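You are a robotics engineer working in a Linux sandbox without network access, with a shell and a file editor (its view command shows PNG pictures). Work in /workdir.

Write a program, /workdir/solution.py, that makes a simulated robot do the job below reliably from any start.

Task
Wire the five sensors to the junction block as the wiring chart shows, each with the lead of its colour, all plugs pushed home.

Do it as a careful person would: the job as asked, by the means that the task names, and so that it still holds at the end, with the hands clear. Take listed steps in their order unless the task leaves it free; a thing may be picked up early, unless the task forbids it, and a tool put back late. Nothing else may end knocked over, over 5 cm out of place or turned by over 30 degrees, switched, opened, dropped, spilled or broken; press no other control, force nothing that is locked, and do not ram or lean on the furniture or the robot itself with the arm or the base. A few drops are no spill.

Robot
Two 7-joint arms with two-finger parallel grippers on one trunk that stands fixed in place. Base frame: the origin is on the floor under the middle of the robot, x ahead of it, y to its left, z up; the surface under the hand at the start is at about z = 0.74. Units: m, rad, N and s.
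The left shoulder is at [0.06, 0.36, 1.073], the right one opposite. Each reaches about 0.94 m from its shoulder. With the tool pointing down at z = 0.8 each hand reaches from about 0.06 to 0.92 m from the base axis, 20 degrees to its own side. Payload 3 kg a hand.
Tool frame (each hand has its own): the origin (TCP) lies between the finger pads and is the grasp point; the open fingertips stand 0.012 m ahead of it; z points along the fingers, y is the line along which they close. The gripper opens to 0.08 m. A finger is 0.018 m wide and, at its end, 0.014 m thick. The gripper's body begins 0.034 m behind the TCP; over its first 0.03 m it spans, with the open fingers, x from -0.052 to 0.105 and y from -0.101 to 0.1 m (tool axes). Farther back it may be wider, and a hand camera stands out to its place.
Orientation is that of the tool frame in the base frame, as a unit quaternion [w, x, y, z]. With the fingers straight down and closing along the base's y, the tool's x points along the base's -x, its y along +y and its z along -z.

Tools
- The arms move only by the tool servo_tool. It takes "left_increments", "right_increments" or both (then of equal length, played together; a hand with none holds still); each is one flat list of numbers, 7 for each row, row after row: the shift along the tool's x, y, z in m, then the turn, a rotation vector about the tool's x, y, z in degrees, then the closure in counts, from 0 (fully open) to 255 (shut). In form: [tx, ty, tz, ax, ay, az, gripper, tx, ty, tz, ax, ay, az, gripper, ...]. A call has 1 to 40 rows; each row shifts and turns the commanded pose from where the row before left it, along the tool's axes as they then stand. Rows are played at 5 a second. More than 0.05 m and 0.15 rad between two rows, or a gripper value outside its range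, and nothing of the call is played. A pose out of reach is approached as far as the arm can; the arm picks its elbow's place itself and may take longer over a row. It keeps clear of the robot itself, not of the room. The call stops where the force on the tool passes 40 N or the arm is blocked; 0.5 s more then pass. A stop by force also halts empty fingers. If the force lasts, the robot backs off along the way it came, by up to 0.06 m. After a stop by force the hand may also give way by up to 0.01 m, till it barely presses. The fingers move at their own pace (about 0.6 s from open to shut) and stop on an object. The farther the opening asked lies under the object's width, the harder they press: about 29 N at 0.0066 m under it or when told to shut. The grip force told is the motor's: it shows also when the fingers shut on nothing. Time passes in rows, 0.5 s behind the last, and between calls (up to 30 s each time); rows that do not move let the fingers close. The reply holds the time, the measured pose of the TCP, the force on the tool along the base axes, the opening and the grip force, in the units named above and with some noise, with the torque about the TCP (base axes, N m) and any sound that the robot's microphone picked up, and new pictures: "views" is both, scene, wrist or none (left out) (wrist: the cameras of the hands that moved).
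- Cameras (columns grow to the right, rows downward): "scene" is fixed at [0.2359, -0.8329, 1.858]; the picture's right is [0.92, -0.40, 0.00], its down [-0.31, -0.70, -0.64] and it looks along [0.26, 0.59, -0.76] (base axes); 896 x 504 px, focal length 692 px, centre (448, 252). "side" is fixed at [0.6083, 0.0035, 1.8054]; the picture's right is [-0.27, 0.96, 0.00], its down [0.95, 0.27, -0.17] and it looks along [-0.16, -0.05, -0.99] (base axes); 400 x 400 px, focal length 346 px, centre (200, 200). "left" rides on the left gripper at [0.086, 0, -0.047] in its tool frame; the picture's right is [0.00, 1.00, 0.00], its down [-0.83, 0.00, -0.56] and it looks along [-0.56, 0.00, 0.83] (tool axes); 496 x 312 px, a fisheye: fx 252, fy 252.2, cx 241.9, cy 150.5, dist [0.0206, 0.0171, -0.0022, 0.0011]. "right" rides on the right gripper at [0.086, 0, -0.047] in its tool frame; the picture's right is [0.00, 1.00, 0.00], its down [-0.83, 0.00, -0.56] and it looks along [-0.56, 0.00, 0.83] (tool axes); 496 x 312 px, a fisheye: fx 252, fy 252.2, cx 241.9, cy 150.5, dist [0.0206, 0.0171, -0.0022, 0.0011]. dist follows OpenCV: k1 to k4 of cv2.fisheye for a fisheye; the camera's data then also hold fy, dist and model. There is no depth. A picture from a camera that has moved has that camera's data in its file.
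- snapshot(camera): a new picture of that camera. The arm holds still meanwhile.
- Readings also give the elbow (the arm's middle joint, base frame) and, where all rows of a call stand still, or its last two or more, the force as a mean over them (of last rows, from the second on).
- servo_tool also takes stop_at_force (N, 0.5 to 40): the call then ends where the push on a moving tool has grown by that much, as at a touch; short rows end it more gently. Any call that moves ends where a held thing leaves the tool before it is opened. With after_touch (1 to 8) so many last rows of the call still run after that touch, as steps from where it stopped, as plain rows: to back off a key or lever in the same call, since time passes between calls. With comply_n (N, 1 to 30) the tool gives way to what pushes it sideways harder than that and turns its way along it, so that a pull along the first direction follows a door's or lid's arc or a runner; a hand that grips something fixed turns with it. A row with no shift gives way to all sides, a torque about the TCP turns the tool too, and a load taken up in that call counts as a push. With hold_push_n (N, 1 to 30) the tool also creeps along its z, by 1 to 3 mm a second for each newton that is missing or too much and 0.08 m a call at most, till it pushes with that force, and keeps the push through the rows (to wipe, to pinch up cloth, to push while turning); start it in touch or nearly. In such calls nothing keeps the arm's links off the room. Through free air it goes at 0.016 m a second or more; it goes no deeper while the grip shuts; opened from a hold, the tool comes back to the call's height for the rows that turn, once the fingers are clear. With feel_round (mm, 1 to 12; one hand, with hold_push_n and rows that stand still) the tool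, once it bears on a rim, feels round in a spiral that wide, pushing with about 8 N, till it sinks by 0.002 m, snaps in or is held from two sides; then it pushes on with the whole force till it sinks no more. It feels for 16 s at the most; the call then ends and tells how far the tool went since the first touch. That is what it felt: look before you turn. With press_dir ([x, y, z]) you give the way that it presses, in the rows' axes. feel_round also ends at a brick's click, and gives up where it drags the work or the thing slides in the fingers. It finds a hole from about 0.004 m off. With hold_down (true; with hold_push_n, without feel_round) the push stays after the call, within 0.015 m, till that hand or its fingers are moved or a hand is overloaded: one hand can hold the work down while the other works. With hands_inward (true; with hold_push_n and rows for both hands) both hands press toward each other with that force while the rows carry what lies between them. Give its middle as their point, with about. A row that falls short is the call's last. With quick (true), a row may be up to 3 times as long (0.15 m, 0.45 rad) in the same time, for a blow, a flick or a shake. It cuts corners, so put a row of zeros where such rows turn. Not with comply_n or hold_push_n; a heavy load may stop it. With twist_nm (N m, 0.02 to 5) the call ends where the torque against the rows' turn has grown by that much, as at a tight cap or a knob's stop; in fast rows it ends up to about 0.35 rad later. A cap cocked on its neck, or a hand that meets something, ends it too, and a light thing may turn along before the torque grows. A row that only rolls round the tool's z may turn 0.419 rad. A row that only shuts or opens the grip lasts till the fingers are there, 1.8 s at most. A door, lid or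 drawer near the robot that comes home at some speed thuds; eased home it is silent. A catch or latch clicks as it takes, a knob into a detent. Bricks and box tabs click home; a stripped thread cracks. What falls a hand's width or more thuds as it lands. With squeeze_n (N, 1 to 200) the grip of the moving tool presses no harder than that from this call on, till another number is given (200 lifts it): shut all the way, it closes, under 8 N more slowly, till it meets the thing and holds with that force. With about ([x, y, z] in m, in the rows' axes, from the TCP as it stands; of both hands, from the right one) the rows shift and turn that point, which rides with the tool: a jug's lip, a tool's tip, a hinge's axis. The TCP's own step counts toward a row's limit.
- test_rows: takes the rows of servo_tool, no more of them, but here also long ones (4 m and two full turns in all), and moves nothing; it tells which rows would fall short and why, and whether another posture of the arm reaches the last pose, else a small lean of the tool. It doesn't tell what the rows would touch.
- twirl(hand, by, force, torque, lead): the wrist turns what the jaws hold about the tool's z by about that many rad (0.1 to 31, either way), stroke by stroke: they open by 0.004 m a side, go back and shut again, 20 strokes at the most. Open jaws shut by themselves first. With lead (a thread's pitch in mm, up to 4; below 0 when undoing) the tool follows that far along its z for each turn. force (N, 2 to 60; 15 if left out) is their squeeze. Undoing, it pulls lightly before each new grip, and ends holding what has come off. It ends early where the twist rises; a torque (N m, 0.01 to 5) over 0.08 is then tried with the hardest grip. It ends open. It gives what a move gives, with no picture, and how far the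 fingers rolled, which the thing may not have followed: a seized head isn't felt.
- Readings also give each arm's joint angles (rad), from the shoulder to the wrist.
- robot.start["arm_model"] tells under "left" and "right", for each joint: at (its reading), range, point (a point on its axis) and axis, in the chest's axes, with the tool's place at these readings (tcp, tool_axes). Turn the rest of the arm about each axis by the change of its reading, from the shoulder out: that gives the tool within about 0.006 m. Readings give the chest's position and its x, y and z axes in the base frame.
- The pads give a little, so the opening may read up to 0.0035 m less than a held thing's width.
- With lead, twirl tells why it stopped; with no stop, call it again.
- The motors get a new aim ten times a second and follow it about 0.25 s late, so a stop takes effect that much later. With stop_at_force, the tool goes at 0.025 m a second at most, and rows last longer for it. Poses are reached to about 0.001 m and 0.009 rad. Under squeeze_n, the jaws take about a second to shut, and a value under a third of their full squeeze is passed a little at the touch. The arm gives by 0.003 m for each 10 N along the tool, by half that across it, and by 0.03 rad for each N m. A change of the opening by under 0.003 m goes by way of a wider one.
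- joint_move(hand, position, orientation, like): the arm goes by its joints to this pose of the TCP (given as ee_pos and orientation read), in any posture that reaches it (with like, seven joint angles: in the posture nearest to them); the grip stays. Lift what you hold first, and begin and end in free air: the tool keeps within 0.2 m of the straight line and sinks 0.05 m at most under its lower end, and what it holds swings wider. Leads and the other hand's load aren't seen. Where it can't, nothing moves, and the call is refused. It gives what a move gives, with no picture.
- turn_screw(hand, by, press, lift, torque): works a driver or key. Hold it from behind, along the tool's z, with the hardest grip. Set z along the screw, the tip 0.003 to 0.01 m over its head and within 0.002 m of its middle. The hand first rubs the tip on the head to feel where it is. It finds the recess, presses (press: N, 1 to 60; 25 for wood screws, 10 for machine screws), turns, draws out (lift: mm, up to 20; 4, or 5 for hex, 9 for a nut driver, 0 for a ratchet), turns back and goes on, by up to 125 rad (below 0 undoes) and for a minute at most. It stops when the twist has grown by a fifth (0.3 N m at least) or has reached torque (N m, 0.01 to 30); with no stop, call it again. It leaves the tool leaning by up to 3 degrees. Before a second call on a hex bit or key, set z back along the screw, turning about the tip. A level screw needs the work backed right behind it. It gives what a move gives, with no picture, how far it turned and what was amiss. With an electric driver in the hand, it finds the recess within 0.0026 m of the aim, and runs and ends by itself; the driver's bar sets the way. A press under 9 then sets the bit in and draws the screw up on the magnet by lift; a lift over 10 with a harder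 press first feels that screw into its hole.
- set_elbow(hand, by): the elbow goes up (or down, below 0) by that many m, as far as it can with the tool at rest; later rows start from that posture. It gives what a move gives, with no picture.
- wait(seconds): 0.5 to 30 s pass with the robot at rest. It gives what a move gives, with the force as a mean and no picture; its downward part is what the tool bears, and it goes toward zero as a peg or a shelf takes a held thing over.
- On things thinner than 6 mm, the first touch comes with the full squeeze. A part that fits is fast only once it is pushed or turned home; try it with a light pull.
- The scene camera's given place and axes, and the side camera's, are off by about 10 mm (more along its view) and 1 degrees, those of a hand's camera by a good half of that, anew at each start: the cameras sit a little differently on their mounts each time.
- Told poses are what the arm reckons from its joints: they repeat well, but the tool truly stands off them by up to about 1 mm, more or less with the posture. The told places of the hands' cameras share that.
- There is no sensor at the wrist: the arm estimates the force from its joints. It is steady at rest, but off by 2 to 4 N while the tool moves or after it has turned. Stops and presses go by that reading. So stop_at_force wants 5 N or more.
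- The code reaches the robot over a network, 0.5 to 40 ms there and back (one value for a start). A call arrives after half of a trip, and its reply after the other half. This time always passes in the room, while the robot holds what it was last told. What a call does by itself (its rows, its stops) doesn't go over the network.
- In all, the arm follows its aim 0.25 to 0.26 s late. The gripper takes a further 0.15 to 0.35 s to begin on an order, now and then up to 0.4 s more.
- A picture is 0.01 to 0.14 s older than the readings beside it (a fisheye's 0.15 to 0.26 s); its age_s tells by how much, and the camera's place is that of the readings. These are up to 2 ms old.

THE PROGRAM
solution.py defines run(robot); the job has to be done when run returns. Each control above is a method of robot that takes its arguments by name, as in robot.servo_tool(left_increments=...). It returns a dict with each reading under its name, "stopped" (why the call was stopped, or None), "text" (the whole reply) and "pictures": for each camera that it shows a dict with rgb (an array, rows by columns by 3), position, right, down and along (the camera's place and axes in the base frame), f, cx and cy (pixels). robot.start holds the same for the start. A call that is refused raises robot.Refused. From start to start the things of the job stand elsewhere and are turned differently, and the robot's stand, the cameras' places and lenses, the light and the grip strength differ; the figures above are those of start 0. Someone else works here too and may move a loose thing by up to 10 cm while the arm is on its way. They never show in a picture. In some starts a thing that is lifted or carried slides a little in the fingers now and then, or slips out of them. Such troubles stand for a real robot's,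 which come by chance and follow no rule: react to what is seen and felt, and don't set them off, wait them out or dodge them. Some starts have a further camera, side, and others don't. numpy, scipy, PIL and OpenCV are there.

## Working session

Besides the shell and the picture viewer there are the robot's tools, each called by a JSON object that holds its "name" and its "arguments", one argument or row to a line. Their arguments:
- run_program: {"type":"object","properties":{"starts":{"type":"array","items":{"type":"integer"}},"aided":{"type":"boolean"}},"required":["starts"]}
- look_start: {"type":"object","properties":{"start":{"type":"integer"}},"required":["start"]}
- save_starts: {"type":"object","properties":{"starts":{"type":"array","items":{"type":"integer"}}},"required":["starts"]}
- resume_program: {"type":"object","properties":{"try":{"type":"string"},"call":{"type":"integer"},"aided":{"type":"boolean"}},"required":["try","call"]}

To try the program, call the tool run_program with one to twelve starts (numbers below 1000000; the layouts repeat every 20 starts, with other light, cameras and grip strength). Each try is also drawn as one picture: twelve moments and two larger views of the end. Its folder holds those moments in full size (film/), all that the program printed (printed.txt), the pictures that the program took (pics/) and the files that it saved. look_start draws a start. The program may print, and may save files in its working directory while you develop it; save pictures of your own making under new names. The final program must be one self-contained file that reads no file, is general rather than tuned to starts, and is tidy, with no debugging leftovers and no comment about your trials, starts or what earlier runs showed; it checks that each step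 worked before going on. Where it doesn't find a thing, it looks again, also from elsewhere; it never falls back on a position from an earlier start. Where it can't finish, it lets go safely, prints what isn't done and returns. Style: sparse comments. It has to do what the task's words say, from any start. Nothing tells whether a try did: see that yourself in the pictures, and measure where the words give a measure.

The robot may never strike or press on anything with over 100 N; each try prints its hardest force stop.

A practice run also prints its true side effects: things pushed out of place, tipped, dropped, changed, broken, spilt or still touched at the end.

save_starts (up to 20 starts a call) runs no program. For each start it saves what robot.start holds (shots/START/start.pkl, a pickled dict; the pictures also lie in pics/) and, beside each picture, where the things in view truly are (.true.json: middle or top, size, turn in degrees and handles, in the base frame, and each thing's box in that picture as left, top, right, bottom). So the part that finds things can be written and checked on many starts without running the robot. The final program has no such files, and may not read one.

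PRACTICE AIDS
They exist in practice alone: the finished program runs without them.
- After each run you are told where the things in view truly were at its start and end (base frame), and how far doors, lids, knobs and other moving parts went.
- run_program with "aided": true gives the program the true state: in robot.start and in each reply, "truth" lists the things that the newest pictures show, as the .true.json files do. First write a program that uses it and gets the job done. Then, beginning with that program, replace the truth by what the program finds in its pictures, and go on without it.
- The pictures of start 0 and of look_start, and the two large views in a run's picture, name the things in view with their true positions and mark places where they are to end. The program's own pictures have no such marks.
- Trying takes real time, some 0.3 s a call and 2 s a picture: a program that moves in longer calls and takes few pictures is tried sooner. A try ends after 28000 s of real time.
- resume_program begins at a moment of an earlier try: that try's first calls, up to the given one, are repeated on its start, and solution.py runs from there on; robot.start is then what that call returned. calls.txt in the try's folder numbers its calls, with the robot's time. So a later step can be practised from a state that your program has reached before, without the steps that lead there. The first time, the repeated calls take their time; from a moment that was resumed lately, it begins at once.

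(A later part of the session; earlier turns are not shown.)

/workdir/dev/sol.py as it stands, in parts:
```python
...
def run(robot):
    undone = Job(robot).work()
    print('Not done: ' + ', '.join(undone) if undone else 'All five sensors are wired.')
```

{"name": "run_program", "arguments": {
  "starts": [220,221,210,211,212,213,214,215,216,217,218,219]
}}

```text
start 220: the program ran to its end; ended at 903 s after 420 calls; force stops 0; side effects: none; picture: runs/033_start220/film.png
truly, at the start (base frame, m): yellow lead middle [0.555, -0.387, 0.743]; yellow plug middle [0.563, -0.273, 0.747], turned 161.0 degrees; yellow plug middle [0.609, -0.286, 0.747], turned -14.0 degrees; orange lead middle [0.451, 0.145, 0.743]; orange plug middle [0.38, 0.063, 0.747], turned 156.0 degrees; orange plug middle [0.422, 0.03, 0.747], turned 151.0 degrees; green lead middle [0.785, 0.236, 0.743]; green plug middle [0.719, 0.143, 0.747], turned 153.0 degrees; green plug middle [0.763, 0.124, 0.747], turned 143.0 degrees; purple lead middle [0.385, -0.298, 0.743]; purple plug middle [0.424, -0.19, 0.747], turned 145.0 degrees; purple plug middle [0.465, -0.216, 0.747], turned -30.0 degrees; black lead middle [0.449, 0.243, 0.745]; black plug middle [0.386, 0.146, 0.747], turned 159.0 degrees; black plug middle [0.441, 0.127, 0.747], turned 172.0 degrees; wiring chart middle [0.848, -0.131, 0.873], turned -88.0 degrees
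truly, at the end (base frame, m): yellow lead middle [0.576, 0.029, 0.897]; yellow plug middle [0.482, 0.023, 0.787], turned -77.0 degrees; yellow plug middle [0.662, 0.07, 0.813], turned 27.0 degrees; orange lead middle [0.602, -0.035, 0.879]; orange plug middle [0.662, 0.01, 0.813], turned 107.0 degrees; orange plug middle [0.532, 0.023, 0.788], turned -179.0 degrees; green lead middle [0.581, -0.09, 0.891]; green plug middle [0.482, -0.074, 0.787], turned -80.0 degrees; green plug middle [0.662, -0.05, 0.813], turned -103.0 degrees; purple lead middle [0.471, -0.336, 0.743]; purple plug middle [0.489, -0.216, 0.747], turned 158.0 degrees; purple plug middle [0.562, -0.263, 0.747], turned 137.0 degrees; black lead middle [0.61, -0.102, 0.878]; black plug middle [0.532, -0.122, 0.787], turned -166.0 degrees; black plug middle [0.662, -0.17, 0.813], turned -153.0 degrees
419 t=898 seated 8 tries [0, 0, 0, 12, 0]

start 221: the program ran to its end; ended at 951 s after 434 calls; force stops 0; side effects: none; picture: runs/033_start221/film.png
truly, at the start (base frame, m): yellow lead middle [0.635, -0.322, 0.744]; yellow plug middle [0.666, -0.212, 0.747], turned -27.0 degrees; yellow plug middle [0.709, -0.235, 0.747], turned -30.0 degrees; orange lead middle [0.552, 0.188, 0.743]; orange plug middle [0.489, 0.095, 0.747], turned -14.0 degrees; orange plug middle [0.534, 0.075, 0.747], turned -20.0 degrees; green lead middle [0.772, 0.322, 0.743]; green plug middle [0.724, 0.218, 0.747], turned 164.0 degrees; green plug middle [0.771, 0.207, 0.747], turned 154.0 degrees; purple lead middle [0.627, -0.348, 0.746]; purple plug middle [0.54, -0.27, 0.748], turned 3.0 degrees; purple plug middle [0.583, -0.245, 0.747], turned 25.0 degrees; black lead middle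 [0.51, 0.279, 0.744]; black plug middle [0.488, 0.165, 0.747], turned -179.0 degrees; black plug middle [0.556, 0.172, 0.747], turned -124.0 degrees; wiring chart middle [0.94, -0.129, 0.873], turned -98.0 degrees
truly, at the end (base frame, m): yellow lead middle [0.685, 0.001, 0.859]; yellow plug middle [0.762, 0.07, 0.813], turned -102.0 degrees; yellow plug middle [0.582, 0.022, 0.787], turned -48.0 degrees; orange lead middle [0.709, -0.044, 0.856]; orange plug middle [0.762, 0.01, 0.813], turned 114.0 degrees; orange plug middle [0.632, 0.022, 0.787], turned -161.0 degrees; green lead middle [0.681, -0.114, 0.857]; green plug middle [0.582, -0.074, 0.787], turned -69.0 degrees; green plug middle [0.762, -0.05, 0.813], turned -63.0 degrees; purple lead middle [0.734, -0.011, 0.853]; purple plug middle [0.763, -0.109, 0.814], turned 74.0 degrees; purple plug middle [0.633, -0.025, 0.787], turned -19.0 degrees; black lead middle [0.675, -0.161, 0.897]; black plug middle [0.762, -0.17, 0.813], turned -60.0 degrees; black plug middle [0.631, -0.122, 0.788], turned 131.0 degrees
432 t=944 seated 10 tries [0, 0, 0, 0, 0]

start 210: the program ran to its end; ended at 914 s after 426 calls; force stops 0; side effects: none; picture: runs/033_start210/film.png
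truly, at the start (base frame, m): yellow lead middle [0.638, -0.236, 0.743]; yellow plug middle [0.641, -0.121, 0.747], turned 166.0 degrees; yellow plug middle [0.687, -0.133, 0.747], turned -10.0 degrees; orange lead middle [0.51, 0.38, 0.743]; orange plug middle [0.474, 0.272, 0.747], turned 170.0 degrees; orange plug middle [0.522, 0.267, 0.747], turned -3.0 degrees; green lead middle [0.724, 0.421, 0.743]; green plug middle [0.673, 0.319, 0.747], turned 162.0 degrees; green plug middle [0.719, 0.307, 0.747], turned 152.0 degrees; purple lead middle [0.545, -0.195, 0.743]; purple plug middle [0.464, -0.115, 0.747], turned -159.0 degrees; purple plug middle [0.504, -0.088, 0.747], turned 38.0 degrees; black lead middle [0.629, 0.425, 0.743]; black plug middle [0.571, 0.326, 0.747], turned 158.0 degrees; black plug middle [0.617, 0.311, 0.747], turned 148.0 degrees
truly, at the end (base frame, m): yellow lead middle [0.644, 0.149, 0.856]; yellow plug middle [0.532, 0.172, 0.787], turned 62.0 degrees; yellow plug middle [0.712, 0.22, 0.813], turned -76.0 degrees; orange lead middle [0.645, 0.119, 0.885]; orange plug middle [0.712, 0.16, 0.813], turned 130.0 degrees; orange plug middle [0.582, 0.172, 0.787], turned 101.0 degrees; green lead middle [0.626, 0.058, 0.892]; green plug middle [0.712, 0.1, 0.813], turned 130.0 degrees; green plug middle [0.532, 0.076, 0.787], turned 112.0 degrees; purple lead middle [0.634, 0.036, 0.869]; purple plug middle [0.582, 0.124, 0.787], turned -10.0 degrees; purple plug middle [0.712, 0.04, 0.813], turned -94.0 degrees; black lead middle [0.649, 0.014, 0.903]; black plug middle [0.712, -0.019, 0.813], turned -23.0 degrees; black plug middle [0.582, 0.028, 0.787], turned -141.0 degrees
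425 t=908 seated 10 tries [0, 0, 0, 0, 0]

start 211: the program ran to its end; ended at 1956 s after 945 calls; force stops 0; side effects: none; picture: runs/033_start211/film.png
truly, at the start (base frame, m): yellow lead middle [0.661, -0.45, 0.743]; yellow plug middle [0.586, -0.363, 0.747], turned -154.0 degrees; yellow plug middle [0.628, -0.34, 0.747], turned 31.0 degrees; orange lead middle [0.438, 0.263, 0.743]; orange plug middle [0.44, 0.149, 0.747], turned -172.0 degrees; orange plug middle [0.486, 0.16, 0.747], turned 120.0 degrees; green lead middle [0.642, 0.252, 0.743]; green plug middle [0.668, 0.14, 0.747], turned -159.0 degrees; green plug middle [0.711, 0.16, 0.747], turned -169.0 degrees; purple lead middle [0.544, -0.365, 0.743]; purple plug middle [0.528, -0.253, 0.747], turned 177.0 degrees; purple plug middle [0.576, -0.254, 0.747], turned -1.0 degrees; black lead middle [0.479, 0.134, 0.754]; black plug middle [0.433, 0.05, 0.747], turned -155.0 degrees; black plug middle [0.475, 0.073, 0.747], turned -152.0 degrees; wiring chart middle [0.92, -0.15, 0.873], turned -80.0 degrees
truly, at the end (base frame, m): yellow lead middle [0.621, 0.001, 0.896]; yellow plug middle [0.712, 0.02, 0.813], turned -155.0 degrees; yellow plug middle [0.532, -0.028, 0.787], turned -29.0 degrees; orange lead middle [0.644, -0.077, 0.886]; orange plug middle [0.582, -0.028, 0.787], turned -62.0 degrees; orange plug middle [0.712, -0.04, 0.813], turned -64.0 degrees; green lead middle [0.629, -0.148, 0.887]; green plug middle [0.532, -0.124, 0.787], turned -82.0 degrees; green plug middle [0.712, -0.1, 0.813], turned -32.0 degrees; purple lead middle [0.681, -0.068, 0.829]; purple plug middle [0.712, -0.159, 0.813], turned 138.0 degrees; purple plug middle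 [0.582, -0.076, 0.787], turned 1.0 degrees; black lead middle [0.618, -0.23, 0.828]; black plug middle [0.712, -0.22, 0.813], turned 70.0 degrees; black plug middle [0.582, -0.172, 0.787], turned 175.0 degrees
943 t=1950 seated 10 tries [0, 0, 0, 0, 7]

start 212: the program ran to its end; ended at 1058 s after 484 calls; force stops 0; side effects: none; picture: runs/033_start212/film.png
truly, at the start (base frame, m): yellow lead middle [0.661, -0.364, 0.743]; yellow plug middle [0.698, -0.256, 0.747], turned 146.0 degrees; yellow plug middle [0.739, -0.281, 0.747], turned -29.0 degrees; orange lead middle [0.564, 0.229, 0.744]; orange plug middle [0.542, 0.115, 0.747], turned 176.0 degrees; orange plug middle [0.567, 0.121, 0.747], turned -10.0 degrees; green lead middle [0.72, 0.265, 0.743]; green plug middle [0.699, 0.153, 0.747], turned 178.0 degrees; green plug middle [0.747, 0.154, 0.747], turned 168.0 degrees; purple lead middle [0.488, -0.379, 0.743]; purple plug middle [0.491, -0.265, 0.747], turned 164.0 degrees; purple plug middle [0.537, -0.276, 0.747], turned -11.0 degrees; black lead middle [0.617, 0.237, 0.744]; black plug middle [0.616, 0.125, 0.747], turned 8.0 degrees; black plug middle [0.661, 0.129, 0.747], turned 13.0 degrees
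truly, at the end (base frame, m): yellow lead middle [0.671, 0.053, 0.896]; yellow plug middle [0.762, 0.07, 0.813], turned -157.0 degrees; yellow plug middle [0.582, 0.022, 0.787], turned -18.0 degrees; orange lead middle [0.703, -0.034, 0.883]; orange plug middle [0.762, 0.01, 0.813], turned 157.0 degrees; orange plug middle [0.632, 0.022, 0.787], turned 152.0 degrees; green lead middle [0.688, -0.086, 0.881]; green plug middle [0.582, -0.074, 0.787], turned -93.0 degrees; green plug middle [0.762, -0.05, 0.813], turned -34.0 degrees; purple lead middle [0.733, -0.012, 0.851]; purple plug middle [0.762, -0.109, 0.814], turned 68.0 degrees; purple plug middle [0.633, -0.026, 0.787], turned -19.0 degrees; black lead middle [0.728, -0.099, 0.854]; black plug middle [0.762, -0.17, 0.813], turned 19.0 degrees; black plug middle [0.633, -0.122, 0.788], turned 28.0 degrees
483 t=1051 seated 10 tries [0, 0, 0, 0, 0]

start 213: the program ran to its end; ended at 828 s after 385 calls; force stops 0; side effects: none; picture: runs/033_start213/film.png
truly, at the start (base frame, m): yellow lead middle [0.629, -0.264, 0.743]; yellow plug middle [0.572, -0.165, 0.747], turned -165.0 degrees; yellow plug middle [0.618, -0.151, 0.747], turned 20.0 degrees; orange lead middle [0.437, 0.363, 0.743]; orange plug middle [0.42, 0.251, 0.747], turned -180.0 degrees; orange plug middle [0.468, 0.252, 0.747], turned 5.0 degrees; green lead middle [0.629, 0.462, 0.743]; green plug middle [0.602, 0.352, 0.747], turned 174.0 degrees; green plug middle [0.65, 0.35, 0.747], turned 164.0 degrees; purple lead middle [0.521, -0.182, 0.743]; purple plug middle [0.463, -0.083, 0.747], turned -165.0 degrees; purple plug middle [0.509, -0.069, 0.747], turned 20.0 degrees; black lead middle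 [0.525, 0.433, 0.743]; black plug middle [0.476, 0.33, 0.747], turned 162.0 degrees; black plug middle [0.522, 0.319, 0.747], turned 151.0 degrees; wiring chart middle [0.848, 0.107, 0.873], turned -80.0 degrees
truly, at the end (base frame, m): yellow lead middle [0.566, 0.219, 0.89]; yellow plug middle [0.662, 0.22, 0.813], turned -153.0 degrees; yellow plug middle [0.482, 0.172, 0.787], turned -4.0 degrees; orange lead middle [0.61, 0.115, 0.878]; orange plug middle [0.662, 0.16, 0.813], turned 119.0 degrees; orange plug middle [0.533, 0.172, 0.787], turned -174.0 degrees; green lead middle [0.572, 0.061, 0.893]; green plug middle [0.482, 0.076, 0.787], turned -89.0 degrees; green plug middle [0.662, 0.1, 0.813], turned 106.0 degrees; purple lead middle [0.576, 0.078, 0.898]; purple plug middle [0.532, 0.124, 0.787], turned -157.0 degrees; purple plug middle [0.662, 0.04, 0.813], turned 116.0 degrees; black lead middle [0.583, -0.004, 0.902]; black plug middle [0.662, -0.02, 0.813], turned -35.0 degrees; black plug middle [0.532, 0.028, 0.787], turned 125.0 degrees
384 t=823 seated 10 tries [0, 0, 0, 0, 0]

start 214: the program ran to its end; ended at 967 s after 445 calls; force stops 0; side effects: none; picture: runs/033_start214/film.png
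truly, at the start (base frame, m): yellow lead middle [0.583, -0.387, 0.743]; yellow plug middle [0.544, -0.28, 0.747], turned -175.0 degrees; yellow plug middle [0.592, -0.273, 0.747], turned 10.0 degrees; orange lead middle [0.414, 0.249, 0.743]; orange plug middle [0.373, 0.142, 0.747], turned 167.0 degrees; orange plug middle [0.421, 0.135, 0.747], turned -6.0 degrees; green lead middle [0.696, 0.289, 0.743]; green plug middle [0.676, 0.176, 0.747], turned -13.0 degrees; green plug middle [0.722, 0.179, 0.747], turned 157.0 degrees; purple lead middle [0.467, -0.398, 0.743]; purple plug middle [0.428, -0.291, 0.747], turned -175.0 degrees; purple plug middle [0.475, -0.284, 0.747], turned 10.0 degrees; black lead middle [0.667, 0.239, 0.745]; black plug middle [0.581, 0.166, 0.747], turned -39.0 degrees; black plug middle [0.618, 0.134, 0.747], turned -33.0 degrees; wiring chart middle [0.859, 0.007, 0.873], turned -88.0 degrees
truly, at the end (base frame, m): yellow lead middle [0.568, 0.061, 0.894]; yellow plug middle [0.662, 0.07, 0.813], turned -166.0 degrees; yellow plug middle [0.482, 0.022, 0.787], turned -17.0 degrees; orange lead middle [0.587, -0.013, 0.896]; orange plug middle [0.532, 0.022, 0.787], turned -115.0 degrees; orange plug middle [0.662, 0.01, 0.813], turned 107.0 degrees; green lead middle [0.581, -0.105, 0.876]; green plug middle [0.482, -0.074, 0.787], turned -80.0 degrees; green plug middle [0.662, -0.05, 0.813], turned -81.0 degrees; purple lead middle [0.635, -0.022, 0.821]; purple plug middle [0.662, -0.11, 0.813], turned 72.0 degrees; purple plug middle [0.532, -0.026, 0.787], turned -31.0 degrees; black lead middle [0.632, -0.095, 0.834]; black plug middle [0.532, -0.122, 0.787], turned 119.0 degrees; black plug middle [0.662, -0.171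, 0.813], turned -100.0 degrees
444 t=962 seated 10 tries [0, 0, 0, 0, 0]

start 215: the program ran to its end; ended at 896 s after 420 calls; force stops 0; side effects: none; picture: runs/033_start215/film.png
truly, at the start (base frame, m): yellow lead middle [0.6, -0.275, 0.743]; yellow plug middle [0.627, -0.165, 0.747], turned 152.0 degrees; yellow plug middle [0.671, -0.185, 0.747], turned -25.0 degrees; orange lead middle [0.458, 0.282, 0.743]; orange plug middle [0.385, 0.194, 0.747], turned 149.0 degrees; orange plug middle [0.428, 0.172, 0.747], turned -24.0 degrees; green lead middle [0.687, 0.405, 0.743]; green plug middle [0.659, 0.295, 0.747], turned 174.0 degrees; green plug middle [0.707, 0.293, 0.747], turned 164.0 degrees; purple lead middle [0.566, -0.328, 0.745]; purple plug middle [0.498, -0.234, 0.747], turned 26.0 degrees; purple plug middle [0.544, -0.217, 0.747], turned 9.0 degrees; black lead middle [0.504, 0.338, 0.745]; black plug middle [0.483, 0.226, 0.747], turned -5.0 degrees; black plug middle [0.533, 0.226, 0.747], turned 4.0 degrees; wiring chart middle [0.865, 0.142, 0.873], turned -101.0 degrees
truly, at the end (base frame, m): yellow lead middle [0.59, 0.101, 0.876]; yellow plug middle [0.482, 0.122, 0.787], turned -3.0 degrees; yellow plug middle [0.663, 0.169, 0.814], turned -104.0 degrees; orange lead middle [0.603, 0.061, 0.872]; orange plug middle [0.662, 0.11, 0.813], turned 118.0 degrees; orange plug middle [0.532, 0.122, 0.787], turned -172.0 degrees; green lead middle [0.582, -0.001, 0.886]; green plug middle [0.662, 0.05, 0.813], turned 76.0 degrees; green plug middle [0.482, 0.026, 0.787], turned -169.0 degrees; purple lead middle [0.61, 0.071, 0.883]; purple plug middle [0.532, 0.074, 0.787], turned -163.0 degrees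; purple plug middle [0.662, -0.01, 0.813], turned 84.0 degrees; black lead middle [0.59, -0.03, 0.9]; black plug middle [0.662, -0.07, 0.813], turned -8.0 degrees; black plug middle [0.532, -0.022, 0.787], turned -170.0 degrees
419 t=891 seated 10 tries [1, 0, 0, 1, 0]

start 216: the program ran to its end; ended at 1019 s after 463 calls; force stops 0; side effects: none; picture: runs/033_start216/film.png
truly, at the start (base frame, m): yellow lead middle [0.539, -0.325, 0.743]; yellow plug middle [0.48, -0.227, 0.747], turned -164.0 degrees; yellow plug middle [0.526, -0.212, 0.747], turned 21.0 degrees; orange lead middle [0.352, 0.215, 0.746]; orange plug middle [0.314, 0.107, 0.747], turned -8.0 degrees; orange plug middle [0.357, 0.102, 0.747], turned -9.0 degrees; green lead middle [0.638, 0.347, 0.743]; green plug middle [0.601, 0.239, 0.747], turned 169.0 degrees; green plug middle [0.648, 0.233, 0.747], turned 159.0 degrees; purple lead middle [0.456, -0.321, 0.743]; purple plug middle [0.383, -0.232, 0.747], turned -155.0 degrees; purple plug middle [0.426, -0.21, 0.747], turned 29.0 degrees; black lead middle [0.417, 0.268, 0.745]; black plug middle [0.468, 0.173, 0.747], turned 30.0 degrees; black plug middle [0.499, 0.185, 0.747], turned 35.0 degrees; wiring chart middle [0.776, -0.086, 0.873], turned -81.0 degrees
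truly, at the end (base frame, m): yellow lead middle [0.518, 0.113, 0.893]; yellow plug middle [0.612, 0.12, 0.813], turned -152.0 degrees; yellow plug middle [0.432, 0.072, 0.787], turned -16.0 degrees; orange lead middle [0.542, 0.068, 0.904]; orange plug middle [0.612, 0.06, 0.813], turned -173.0 degrees; orange plug middle [0.482, 0.072, 0.787], turned 60.0 degrees; green lead middle [0.539, -0.069, 0.838]; green plug middle [0.612, -0.001, 0.814], turned 123.0 degrees; green plug middle [0.432, -0.024, 0.787], turned -175.0 degrees; purple lead middle [0.586, 0.029, 0.826]; purple plug middle [0.612, -0.06, 0.813], turned 68.0 degrees; purple plug middle [0.482, 0.024, 0.787], turned -13.0 degrees; black lead middle [0.585, -0.059, 0.86]; black plug middle [0.612, -0.12, 0.813], turned 30.0 degrees; black plug middle [0.482, -0.072, 0.787], turned 44.0 degrees
461 t=1014 seated 10 tries [0, 0, 0, 0, 0]

start 217: the program ran to its end; ended at 1752 s after 786 calls; force stops 0; side effects: none; picture: runs/033_start217/film.png
truly, at the start (base frame, m): yellow lead middle [0.566, -0.395, 0.743]; yellow plug middle [0.536, -0.285, 0.747], turned -180.0 degrees; yellow plug middle [0.584, -0.282, 0.747], turned 5.0 degrees; orange lead middle [0.308, 0.195, 0.743]; orange plug middle [0.351, 0.089, 0.747], turned -146.0 degrees; orange plug middle [0.39, 0.116, 0.747], turned -146.0 degrees; green lead middle [0.601, 0.276, 0.743]; green plug middle [0.617, 0.163, 0.747], turned -164.0 degrees; green plug middle [0.662, 0.18, 0.747], turned -174.0 degrees; purple lead middle [0.494, -0.408, 0.743]; purple plug middle [0.439, -0.308, 0.747], turned -166.0 degrees; purple plug middle [0.484, -0.294, 0.747], turned 19.0 degrees; black lead middle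 [0.503, 0.288, 0.743]; black plug middle [0.448, 0.187, 0.747], turned 159.0 degrees; black plug middle [0.494, 0.173, 0.747], turned 149.0 degrees; wiring chart middle [0.84, 0.068, 0.873], turned -92.0 degrees
truly, at the end (base frame, m): yellow lead middle [0.521, 0.055, 0.895]; yellow plug middle [0.612, 0.07, 0.813], turned -163.0 degrees; yellow plug middle [0.433, 0.022, 0.787], turned -18.0 degrees; orange lead middle [0.561, -0.03, 0.823]; orange plug middle [0.482, 0.022, 0.787], turned -57.0 degrees; orange plug middle [0.612, 0.01, 0.813], turned 171.0 degrees; green lead middle [0.539, -0.112, 0.833]; green plug middle [0.612, -0.049, 0.813], turned 72.0 degrees; green plug middle [0.432, -0.074, 0.787], turned 109.0 degrees; purple lead middle [0.585, -0.012, 0.826]; purple plug middle [0.613, -0.109, 0.814], turned 77.0 degrees; purple plug middle [0.483, -0.025, 0.787], turned -16.0 degrees; black lead middle [0.534, -0.176, 0.891]; black plug middle [0.612, -0.17, 0.813], turned -23.0 degrees; black plug middle [0.482, -0.122, 0.787], turned -173.0 degrees
785 t=1746 seated 10 tries [0, 8, 0, 0, 0]

start 218: the program ran to its end; ended at 1007 s after 466 calls; force stops 0; side effects: none; picture: runs/033_start218/film.png
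truly, at the start (base frame, m): yellow lead middle [0.588, -0.316, 0.743]; yellow plug middle [0.605, -0.203, 0.747], turned 157.0 degrees; yellow plug middle [0.65, -0.22, 0.747], turned -18.0 degrees; orange lead middle [0.401, 0.234, 0.744]; orange plug middle [0.375, 0.124, 0.747], turned 179.0 degrees; orange plug middle [0.415, 0.122, 0.747], turned 176.0 degrees; green lead middle [0.661, 0.328, 0.743]; green plug middle [0.635, 0.217, 0.747], turned 175.0 degrees; green plug middle [0.683, 0.215, 0.747], turned 165.0 degrees; purple lead middle [0.462, -0.32, 0.743]; purple plug middle [0.462, -0.206, 0.747], turned 165.0 degrees; purple plug middle [0.509, -0.216, 0.747], turned -10.0 degrees; black lead middle [0.438, 0.308, 0.743]; black plug middle [0.39, 0.203, 0.747], turned -7.0 degrees; black plug middle [0.448, 0.193, 0.747], turned 168.0 degrees; wiring chart middle [0.872, 0.037, 0.873], turned -84.0 degrees
truly, at the end (base frame, m): yellow lead middle [0.588, 0.05, 0.875]; yellow plug middle [0.482, 0.072, 0.787], turned -18.0 degrees; yellow plug middle [0.662, 0.12, 0.813], turned -97.0 degrees; orange lead middle [0.604, 0.006, 0.859]; orange plug middle [0.532, 0.072, 0.787], turned -5.0 degrees; orange plug middle [0.662, 0.06, 0.813], turned -71.0 degrees; green lead middle [0.581, -0.026, 0.899]; green plug middle [0.483, -0.024, 0.787], turned -67.0 degrees; green plug middle [0.662, -0.001, 0.814], turned -71.0 degrees; purple lead middle [0.59, -0.017, 0.903]; purple plug middle [0.532, 0.024, 0.787], turned -45.0 degrees; purple plug middle [0.662, -0.06, 0.813], turned 152.0 degrees; black lead middle [0.595, -0.072, 0.897]; black plug middle [0.662, -0.12, 0.813], turned 11.0 degrees; black plug middle [0.532, -0.072, 0.787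], turned 28.0 degrees
465 t=1001 seated 10 tries [0, 0, 0, 0, 1]

start 219: the program ran to its end; ended at 944 s after 437 calls; force stops 0; side effects: none; picture: runs/033_start219/film.png
truly, at the start (base frame, m): yellow lead middle [0.707, -0.295, 0.743]; yellow plug middle [0.651, -0.195, 0.747], turned -171.0 degrees; yellow plug middle [0.697, -0.181, 0.747], turned 20.0 degrees; orange lead middle [0.445, 0.275, 0.743]; orange plug middle [0.485, 0.169, 0.747], turned -147.0 degrees; orange plug middle [0.526, 0.195, 0.747], turned -147.0 degrees; green lead middle [0.756, 0.262, 0.743]; green plug middle [0.736, 0.15, 0.747], turned 178.0 degrees; green plug middle [0.784, 0.151, 0.747], turned 168.0 degrees; purple lead middle [0.648, -0.376, 0.743]; purple plug middle [0.636, -0.262, 0.747], turned 166.0 degrees; purple plug middle [0.686, -0.267, 0.747], turned -169.0 degrees; black lead middle [0.51, 0.238, 0.743]; black plug middle [0.541, 0.128, 0.747], turned -156.0 degrees; black plug middle [0.583, 0.151, 0.747], turned -169.0 degrees; wiring chart middle [0.918, -0.113, 0.873], turned -89.0 degrees
truly, at the end (base frame, m): yellow lead middle [0.683, 0.005, 0.883]; yellow plug middle [0.582, 0.022, 0.787], turned -15.0 degrees; yellow plug middle [0.762, 0.07, 0.813], turned -99.0 degrees; orange lead middle [0.69, -0.029, 0.887]; orange plug middle [0.632, 0.022, 0.787], turned -108.0 degrees; orange plug middle [0.762, 0.01, 0.813], turned 103.0 degrees; green lead middle [0.678, -0.092, 0.891]; green plug middle [0.582, -0.074, 0.787], turned -74.0 degrees; green plug middle [0.762, -0.05, 0.813], turned -53.0 degrees; purple lead middle [0.731, -0.024, 0.819]; purple plug middle [0.762, -0.109, 0.813], turned 134.0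 degrees; purple plug middle [0.632, -0.026, 0.787], turned -87.0 degrees; black lead middle [0.701, -0.143, 0.903]; black plug middle [0.762, -0.17, 0.813], turned -18.0 degrees; black plug middle [0.633, -0.121, 0.788], turned -161.0 degrees
436 t=938 seated 10 tries [0, 0, 0, 1, 0]
```

```bash
cd /workdir/dev; python3 o.py 033_start220 0 130 1 | cut -c1-2500; python3 q.py '033_*' | sed 's/stopped in row [0-9]* (\(.\)[a-z]* hand): the held thing left the tool/LEFT\1/g; s/All five sensors are wired.//; s/ (0\.[5-9][0-9])//g' | cut -c1-1200
```

```text
033_start220  ; survey 0.11 0.53 0.95 0.98 at 0.51 -0.05 ; order [B4 B5 B3 B2 B1] 4.7
49 == purple (0.66 [-84 -141 6] 0) (0.65 [-43 -166 6] 0) ; L ready 2.0 a-7 g30 [58 0 44] ; closed 12.9 25.8 ; left SHORT the arm is stretched; short by 0.02 m and 0.0 rad) ; EARLY ; @57 SETBACK purple hands ([39 -630 309] (80.1)) ([-43 -194 198] (12.9)) ; left SHORT the arm is stretched; short by 0.009 m and 0.0 rad) ; EARLY ; @58 SETBACK purple hands ([39 -630 309] (80.1)) ([-42 -195 202] (12.9)) ; left SHORT the arm is stretched; short by 0.008 m and 0.0 rad) ; EARLY ; @59 SETBACK purple hands ([39 -630 309] (80.1)) ([-42 -195 204] (12.9)) ; left SHORT the arm is stretched; short by 0.009 m and 0.0 rad) ; EARLY ; @60 SETBACK purple hands ([39 -630 309] (80.1)) ([-42 -194 206] (12.9)) ; left SHORT the arm is stretched; short by 0.008 m and 0.0 rad) ; EARLY ; @61 SETBACK purple hands ([39 -630 309] (80.1)) ([-41 -195 209] (12.9)) ; left SHORT the arm is stretched; short by 0.009 m and 0.0 rad) ; EARLY ; @62 SETBACK purple hands ([39 -630 309] (80.1)) ([-41 -194 210] (12.9)) ; left SHORT the arm is stretched; short by 0.003 m and 0.0 rad) ; EARLY ; @63 SETBACK purple hands ([39 -630 309] (80.1)) ([-41 -194 211] (12.9)) ; left SHORT the arm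 is stretched; short by 0.009 m and 0.0 rad) ; EARLY ; @64 SETBACK purple hands ([39 -630 309] (80.1)) ([-39 -194 213] (12.9)) ; left SHORT the arm is stretched; short by 0.006 m and 0.0 rad) ; EARLY ; @65 SETBACK purple hands ([39 -630 309] (80.1)) ([-38 -193 217] (12.9)) ; left SHORT the arm is stretched; short by 0.006 m and 0.0 rad) ; EARLY ; @66 SETBACK purple hands ([39 -630 309] (80.1)) ([-34 -191 221] (12.9)) ; left SHORT the arm is stretched; short by 0.006 m and 0.0 rad) ; EARLY ; @67 SETBACK purple hands ([39 -630 309] (80.1)) ([-32 -191 224] (12.9)) ; left SHORT the arm is stretched; short by 0.008 m and 0.0 rad) ; EARLY ; @68 SETBACK purple hands ([39 -630 309] (80.1)) ([-30 -190 227] (12.9)) ; left SHORT the arm is stretched; short by 0.008 m and 0.0 rad) ; EARLY ; left SHORT the arm is stretched; short by 0.006 m and 0.0 rad) ; EARLY ; left SHORT the arm is stretched; short by 0.008 m and 0.0 rad) ; EARLY ; left SHORT the arm is stretched; short by 0.006 m and 0.0 rad) ; EARLY ; left SHORT the arm is stretched; short by 0.009 m and 0.0 rad) ; order [B5 B3 B2 B1] 4.4 ; order [B5 B3 B2 B1] 4.4
83 == black (0.59 [-66 178 6] 0) (0.59 [-120 197 6] 0) ; L CABLE 0.04 7.4 a1 g18 [250 0 25] ; closed 3.5 26.1 ; dang 0.87 s8 2@120 ; catch r [250 -48 0] 0.2 ; dang 0.89 s1 4@84 ; catch r [250 -48 -1] 0.0 ; releasing [-4 2 4] [1 1 -0] ; dang 0.69 s1 30@199 ; catch l [105 -48 30] 0.0
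033_start210  survey 0.11 0.60 0.95 0.98 at 0.56 0.10 || 47 p R ready 0.0 ddL+ R+ || 116 b L ready 0.0 dR+ elbow held 0.48 a-6 u8 t37 ins L [210 -53] 5.8 + || 173 g L CABLE 0.05 6.5 dd swap d elbow L+ R+ || 255 o L CABLE 0.04 6.6 dd swap F7 dL+ R+ || 337 y R PLUG 4.0 dang 0.44 s37 5@152 d swap F7 dL+ R+ || 425 audit y1+ 1.13 1.0 END 10 425 t=908 
033_start211  survey 0.08 0.55 0.96 0.98 at 0.56 -0.10 || 48 p R PLUG 5.3 dd swap d held 0.48 a-12 u9 t48 R+ L+ || 129 b L PLUG 4.5 REFUSED joint_move it found no way there; nothing moved dang 0.50 s21 34@115 dang 0.51 s20 33@108 dang 0.48 s18 34@109 dang 0.51 s28 42@147 dang 0.52 s28 37@124 dang 0.49 s27 36@125 the hand keeps missing the hanging plug of lead B5 to X4 @210 dang 0.51 s28 38@122 dang 0.54 s25 39@134 dang 0.59 s25 41@151 dang 0.59 s25 41@151 dang 0.60 s23 39@144 dang 0.62 s14 41@150 the hand keeps missing the hanging plug of lead B5 to X4 @284 dang 0.64 s4 41@147 swap dang 0.64 s1 || 681 g L CABLE 0.08 8.3 dd swap ddL+ R+ || 774 o L CABLE 0.04 6.4 dd swap ddL+ R+ || 868 y R ready 0.0 ddL+ elbow R+ || 943 audit  END 10 943 t=1950 
033_start212  survey 0.08 0.59 0.94 0.98 at 0.61 -0.05 || 48 p R ready 0.0 ddR+ L+ || 116 b L CABLE 0.07 8.3 dd swap dR+ L+ || 197 g L CABLE 0.09 9.5 dd swap thud thud d elbow L+ R+ || 286 o R CABLE 0.05 7.0 dd swap F7 dd elbow elbow L+ TOUCHl caught [-0.0195 0.0325 0.0629] [-0.7 -3.9 -2.6] 2 R+ || 384 y R ready 1.2 ddL+ R+ || 459 audit p1+ 1.23 2.5 RL again [-0.5 -0.4 -0.7] [-0.7 -0.5 -0.2] 0.0131 again [0.2 -0.4 -2.3] [-6.3 -1.2 22.2] 0.0124 || 483 audit p1+ 1.18 1.5 END 10 483 t=1051 
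033_start213  survey 0.11 0.53 0.95 0.98 at 0.51 0.10 || 49 p R ready 0.0 d held 0.48 a-4 u12 t30 R+ L+ || 104 b L PLUG 6.6 d LEFTr d swap dR+ L+ || 186 g L ready 5.6 dd held 0.54 a-13 u10 t45 L+ R+ || 254 o L ready 0.0 dL+ R+ || 310 y R ready 0.0 ddL+ R+ || 384 audit  END 10 384 t=823 
033_start214  survey 0.11 0.60 0.94 0.97 at 0.51 -0.05 || 49 p R ready 3.0 dR+ L+ || 105 b L PLUG 8.9 dd swap F7 dR+ L+ || 186 g (0.63 [209 225 7] -2) L CABLE 0.07 8.0 dd swap F8 ddL+ R+ || 278 o L ready 0.0 ddL+ R+ || 346 y R ready 0.0 dL+ R+ || 409 audit o1+ 0.91 1.5 p1+ 1.13 1.3 RL again [0.1 0.7 0] [-0.3 0.4 -0.8] 0.0135 again [0.6 -0.2 -0.1] [-7.7 3.1 21.8] 0.0125 RL again [-0.3 -0.8 0.1] [-0.8 0 2.8] 0.0129 again [-0.2 -0.7 -0.1] [-7.2 -1.5 22] 0.0123 || 444 audit p1+ 1.14 1.3 END 10 444 t=962 
033_start215  survey 0.12 0.53 0.93 0.95 at 0.51 0.05 || 49 p R ready 0.0 dd held 0.40 a-8 u8 t43 R thud SLIP @87 dR+ L+ || 137 b L ready 3.0 dR+ L+ || 194 g L ready 4.2 ddL+ R+ || 262 o L ready 0.0 ddL+ held 0.46 a-9 u9 t38 R+ || 330 y R ready 0.0 LEFTr SLIP @338 || 344 y R ready 0.0 dang 0.45 s32 5@122 dL+ R+ || 419 audit  END 10 419 t=891 
033_start216  survey 0.10 0.59 0.95 0.98 at 0.46 -0.00 || 49 p R ready 0.0 ddR+ L+ || 117 b L CABLE 0.12 11.1 REFUSED joint_move it found no way there; nothing moved dd swap dd catch l [65 -48 5] 1.3 R+ L+ || 213 g L ready 1.5 dd ins L [125 -46] 4.6 + R+ || 280 o L PLUG 10.3 re -0 0 4 0.64 dd swap d ins L [110 -47] 4.3 + R+ || 361 y R ready 0.0 ddL+ elbow R+ || 437 audit g1+ 1.05 1.0 RL again [0 0.4 -0.2] [0 -0.9 -0.4] 0.0137 again [0.4 0.4 -0.4] [-5.4 -1.6 21.4] 0.0125 || 461 audit  END 10 461 t=1014 
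033_start217  survey 0.09 0.56 0.94 0.96 at 0.46 -0.05 || 48 p R ready 0.0 dang 0.43 s46 8@214 dR+ L+ || 116 b L ready 0.0 dang 0.39 s51 11@290 ddR+ L+ || 196 g (0.59 [160 213 8] -2) L CABLE 0.07 7.7 dd swap dL+ R+ || 277 o L PLUG 4.0 d swap dL+ TOUCHl caught [-0.0112 0.0369 0.0518] [-1 -4.4 -0.3] 2 TOUCHl caught [-0.0298 0.0156 0.179] [-3.8 -1.6 -3.8] 0 TOUCHl caught [-0.0277 0.0277 0.1784] [-0.4 -4.7 -1.2] 0 TOUCHl caught [-0.0272 0.032 0.1786] [-2.7 -1.7 -6.4] 0 TOUCHl caught [-0.0273 0.0373 0.1768] [-3.3 -4.1 -1] 0 TOUCHl caught [-0.0263 0.044 0.1762] [-2.8 -2.9 -3.2] 0 a hand is caught among the cables @328 held 0.50 a-6 u10 t28 ins R [160 -62] 77.5 BADHOLD @335 L pop swap dang 0.63 s0 30@1 || 469 audit o1+ -0.62 10.2 g0+ 0.86 1.0 p1+ 1.13 3.0 RL again [-0.3 -0.7 -0.2] [1.1 0.3 -1.1] 0.0135 again [0.5 -0.8 -3.7] [-3.9 0 22] 0.0129 || 493 audit  RL pop dL+ TOUCHl caught [-0.0102 0.0291 0.0396] [-0.9 -3.5 -0.6] 2 TOUCHl caught [-0.0253 0.0341 0.1858] [-1.1 -1.4 -0.4] 0 TOUCHl caught [-0.0238 0.039 0.1848] [-3.6 -4.7 -1.5] 0 TOUCHl caught [-0.0236 0.0434 0.1851] [-2.1 -3.8 0.2] 0 TOUCHl caught [-0.0227 0.046 0.1847] [-2.2 -2.8 -3.9] 0 TOUCHl caught [-0.0216 0.0464 0.1849] [-1.7 -
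033_start218  survey 0.10 0.52 0.98 0.97 at 0.51 -0.00 || 49 p R PLUG 4.8 dang 0.41 s23 11@301 d swap F7 dR+ L+ || 131 b L ready 8.1 TOUCHl down [0 0.2 3] [0.3 1.3 1.2] TOUCHl NOHOLD @136 || 142 b (0.56 [-59 192 7] -2) (0.54 [-117 202 8] -3) L CABLE 0.04 9.0 dd swap dR+ L+ || 223 g (0.56 [175 215 7] -3) L CABLE 0.09 9.4 dd swap dang 0.07 s56 20@143 ddL+ R+ || 322 o L ready 1.2 dd catch r [295 -48 -4] 1.4 held 0.55 a-12 u8 t42 L+ R+ || 390 y R ready 0.0 ddL+ held 0.40 a-7 u8 t43 R+ || 465 audit  END 10 465 t=1001 
033_start219  survey 0.10 0.55 0.94 0.97 at 0.61 -0.05 || 48 p R PLUG 6.1 d swap dang 0.27 s46 19@172 d LEFTl SLIP @92 dang 0.66 s0 35@238 held 0.38 a-7 u8 t46 R+ L+ || 143 b L ready 6.8 ddR+ L+ || 211 g L CABLE 0.07 8.1 dd swap dd held 0.52 a-6 u10 t32 L+ R+ || 304 o L ready 0.0 dL+ R+ || 361 y R ready 2.2 ddL+ elbow R+ || 436 audit p1+ 1.23 1.0 END 10 436 t=938 
033_start220  survey 0.11 0.53 0.95 0.98 at 0.51 -0.05 || 49 p L ready 2.0 left SHORT the arm is stretched; short by 0.02 m and 0.0 rad) EARLY @57 left SHORT the arm is stretched; short by 0.009 m and 0.0 rad) EARLY @58 left SHORT the arm is stretched; short by 0.008 m and 0.0 rad) EARLY @59 left SHORT the arm is stretched; short by 0.009 m and 0.0 rad) EARLY @60 left SHORT the arm is stretched; short by 0.008 m and 0.0 rad) EARLY @61 left SHORT the arm is stretched; short by 0.009 m and 0.0 rad) EARLY @62 left SHORT the arm is stretched; || 83 b L CABLE 0.04 7.4 dd swap dang 0.69 s1 30@199 R+ L+ || 164 g L CABLE 0.05 7.0 dd swap ddL+ R+ || 256 o L ready 4.1 dang 0.35 s16 7@20 ddL+ R+ || 330 y R CABLE 0.04 6.5 dd swap dL+ R+ || 419 audit  END 8 419 t=898 Not done: lead B4 to X2
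033_start221  survey 0.11 0.54 0.92 0.96 at 0.61 -0.05 || 48 p R ready 2.8 d held 0.44 a-0 u9 t31 R+ L+ || 104 b L PLUG 8.4 re 0 0 0 0.74 dd swap dR+ elbow L+ || 186 g L CABLE 0.04 7.6 dd swap d held 0.39 a-8 u8 t48 L+ R+ || 267 o L ready 1.7 dL+ TOUCHl caught [-0.0203 0.0332 0.0546] [-0.4 -2.1 -2.5] 2 R+ || 332 y R PLUG 7.9 d swap dL+ elbow R+ || 408 audit p1+ 1.16 2.3 RL again [-0.3 -0.8 -1.1] [-0.5 -0.4 0.3] 0.0137 again [0.6 -0.9 -2.9] [-6 -2.7 22.4] 0.0129 || 432 audit g1+ 0.97 1.7 END 10 432 t=944 
```

```bash
cd /workdir/dev && python3 o.py 033_start211 125 681 | sed 's/the hand keeps missing the hanging plug of lead B5 to X4/MISS/g' | cut -c1-2500; cat show.py; grep -n "dangling" ../runs/033_start211/out.txt | sed -n 4,6p; grep -n -B4 "caught" ../runs/033_start217/out.txt | head -6
```

```text
033_start211 
129 == black (0.60 [-82 172 6] 0) (0.57 [-124 149 6] 0) ; L PLUG 4.5 a-3 g30 [-63 0 0] ; REFUSED joint_move it found no way there; nothing moved ; dang 0.50 s21 34@115 ; dang 0.51 s20 33@108 ; dang 0.48 s18 34@109 ; dang 0.51 s28 42@147 ; dang 0.52 s28 37@124 ; dang 0.49 s27 36@125 ; MISS ; @210 ; dang 0.51 s28 38@122 ; dang 0.54 s25 39@134 ; dang 0.59 s25 41@151 ; dang 0.59 s25 41@151 ; dang 0.60 s23 39@144 ; dang 0.62 s14 41@150 ; MISS ; @284 ; dang 0.64 s4 41@147 ; swap ; dang 0.64 s15 33@286 ; dang 0.73 s0 32@284 ; catch l [190 -48 32] 2.1 ; held 0.26 a-5 u-0 t44 ; ins R [245 -46] 0.0 ; BADHOLD ; @327 ; swap ; dang 0.48 s7 24@44 ; stopped in row 3 (right hand): the held thing left the tool ; dang 0.47 s5 25@54 ; dang 0.45 s9 24@45 ; dang 0.47 s10 27@43 ; dang 0.44 s7 22@52 ; dang 0.51 s7 27@56 ; catch r [295 -55 23] 1.1 ; MISS ; @403 ; dang 0.48 s7 25@46 ; stopped in row 4 (right hand): the held thing left the tool ; dang 0.41 s19 28@72 ; dang 0.43 s10 22@24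 ; dang 0.44 s11 24@47 ; dang 0.43 s10 23@44 ; dang 0.47 s11 28@45 ; MISS ; @477 ; dang 0.45 s9 26@41 ; dang 0.43 s11 25@51 ; dang 0.47 s12 29@45 ; dang 0.43 s9 26@45 ; dang 0.46 s6 30@49 ; dang 0.48 s13 28@34 ; MISS ; @551 ; dang 0.42 s18 33@71 ; dang 0.50 s1 45@95 ; catch r [205 -56 -43] 1.2 ; SLIP ; @575 ; swap ; dang 0.48 s10 42@217 ; dang 0.58 s0 40@222 ; swap ; dang 0.38 s9 25@31 ; dang 0.28 s31 40@63 ; dang 0.39 s2 47@90 ; dang 0.38 s5 25@45 ; dang 0.48 s1 47@89 ; catch r [185 -48 -47] 2.6 ; elbow ; held 0.53 a-8 u8 t47 ; ins R [245 -43] 0.0 ; snap ; elbow ; elbow ; held 0.55 a-9 u9 t47 ; ins L [180 -43] 0.0 ; snap
681 == green (0.58 [153 260 7] -1) (0.57 [110 240 7] -1) ; L CABLE 0.08 8.3 a0 g18 [292 0 0]
from lg import *
run=sys.argv[1]; log=load(run); want=[int(a) for a in sys.argv[2:]]
S={e['n']:e for e in log if e['kind']=='call' and e['name']=='snapshot'}
if not want: print([(n,e['kw']['camera'][:2]) for n,e in S.items()]); sys.exit()
ims=[];lab=[]
for w in want:
    n=max(k for k in S if k<=w); e=S[n]; c=e['kw']['camera']; im=np.asarray(e['out']['pictures'][c]['rgb'])[:,:,::-1].astype(np.uint8)
    if c=='scene':
        p=e['out']['pictures'][c]; cal=[x for x in log if x['kind']=='cal'][0]; d=np.r_[cal['block'][:2],0.82]-p['position']
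        u,v=[int(p['f']*(d@p[k])/(d@p['along'])+p[o]) for k,o in (('right','cx'),('down','cy'))]
        im=cv2.resize(cv2.getRectSubPix(np.ascontiguousarray(im),(372,234),(u,v)),(496,312),interpolation=cv2.INTER_CUBIC)
    if c=='side': im=cv2.resize(im,(312,312))
    ims.append(np.ascontiguousarray(im)); lab.append('%d %s t=%.0f'%(n,c,e['last'].get('time',0)))
cv2.imwrite('../v/a.png',mont(ims,min(3,len(ims)) if len(ims)!=4 else 2,1.0 if len(ims)>2 else 1.5,lab))
31:144 t=320 dangling 0.50 off [-23.  -6.  51.] sw 21 tilt 34@115
33:156 t=343 dangling 0.51 off [-21.  -2.  48.] sw 20 tilt 33@108
35:168 t=365 dangling 0.48 off [-20.  -2.  46.] sw 18 tilt 34@109
79-318 t=699 hover  [] None
80-   [319 t=702] heard: snap
81-319 t=702 pushed [-0.2  0.1 -1.3] [ 0.6 -0.5 -0.6] None
82-   [322 t=708] stopped in row 17 (left hand): the force on the tool changed by as much as was asked; the commanded pose now lies on the row's line, as far along as the tool got
83:322 t=708 caught [-0.0112  0.0369  0.0518] [-1.  -4.4 -0.3] 2
84-   [324 t=718] stopped in row 32 (left hand): the force on the tool changed by as much as was asked; the commanded pose now lies on the row's line, as far along as the tool got
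```

```bash
cd /workdir/dev && python3 show.py 033_start211 141 144 165 168 412 415
```

```text
(no output)
```

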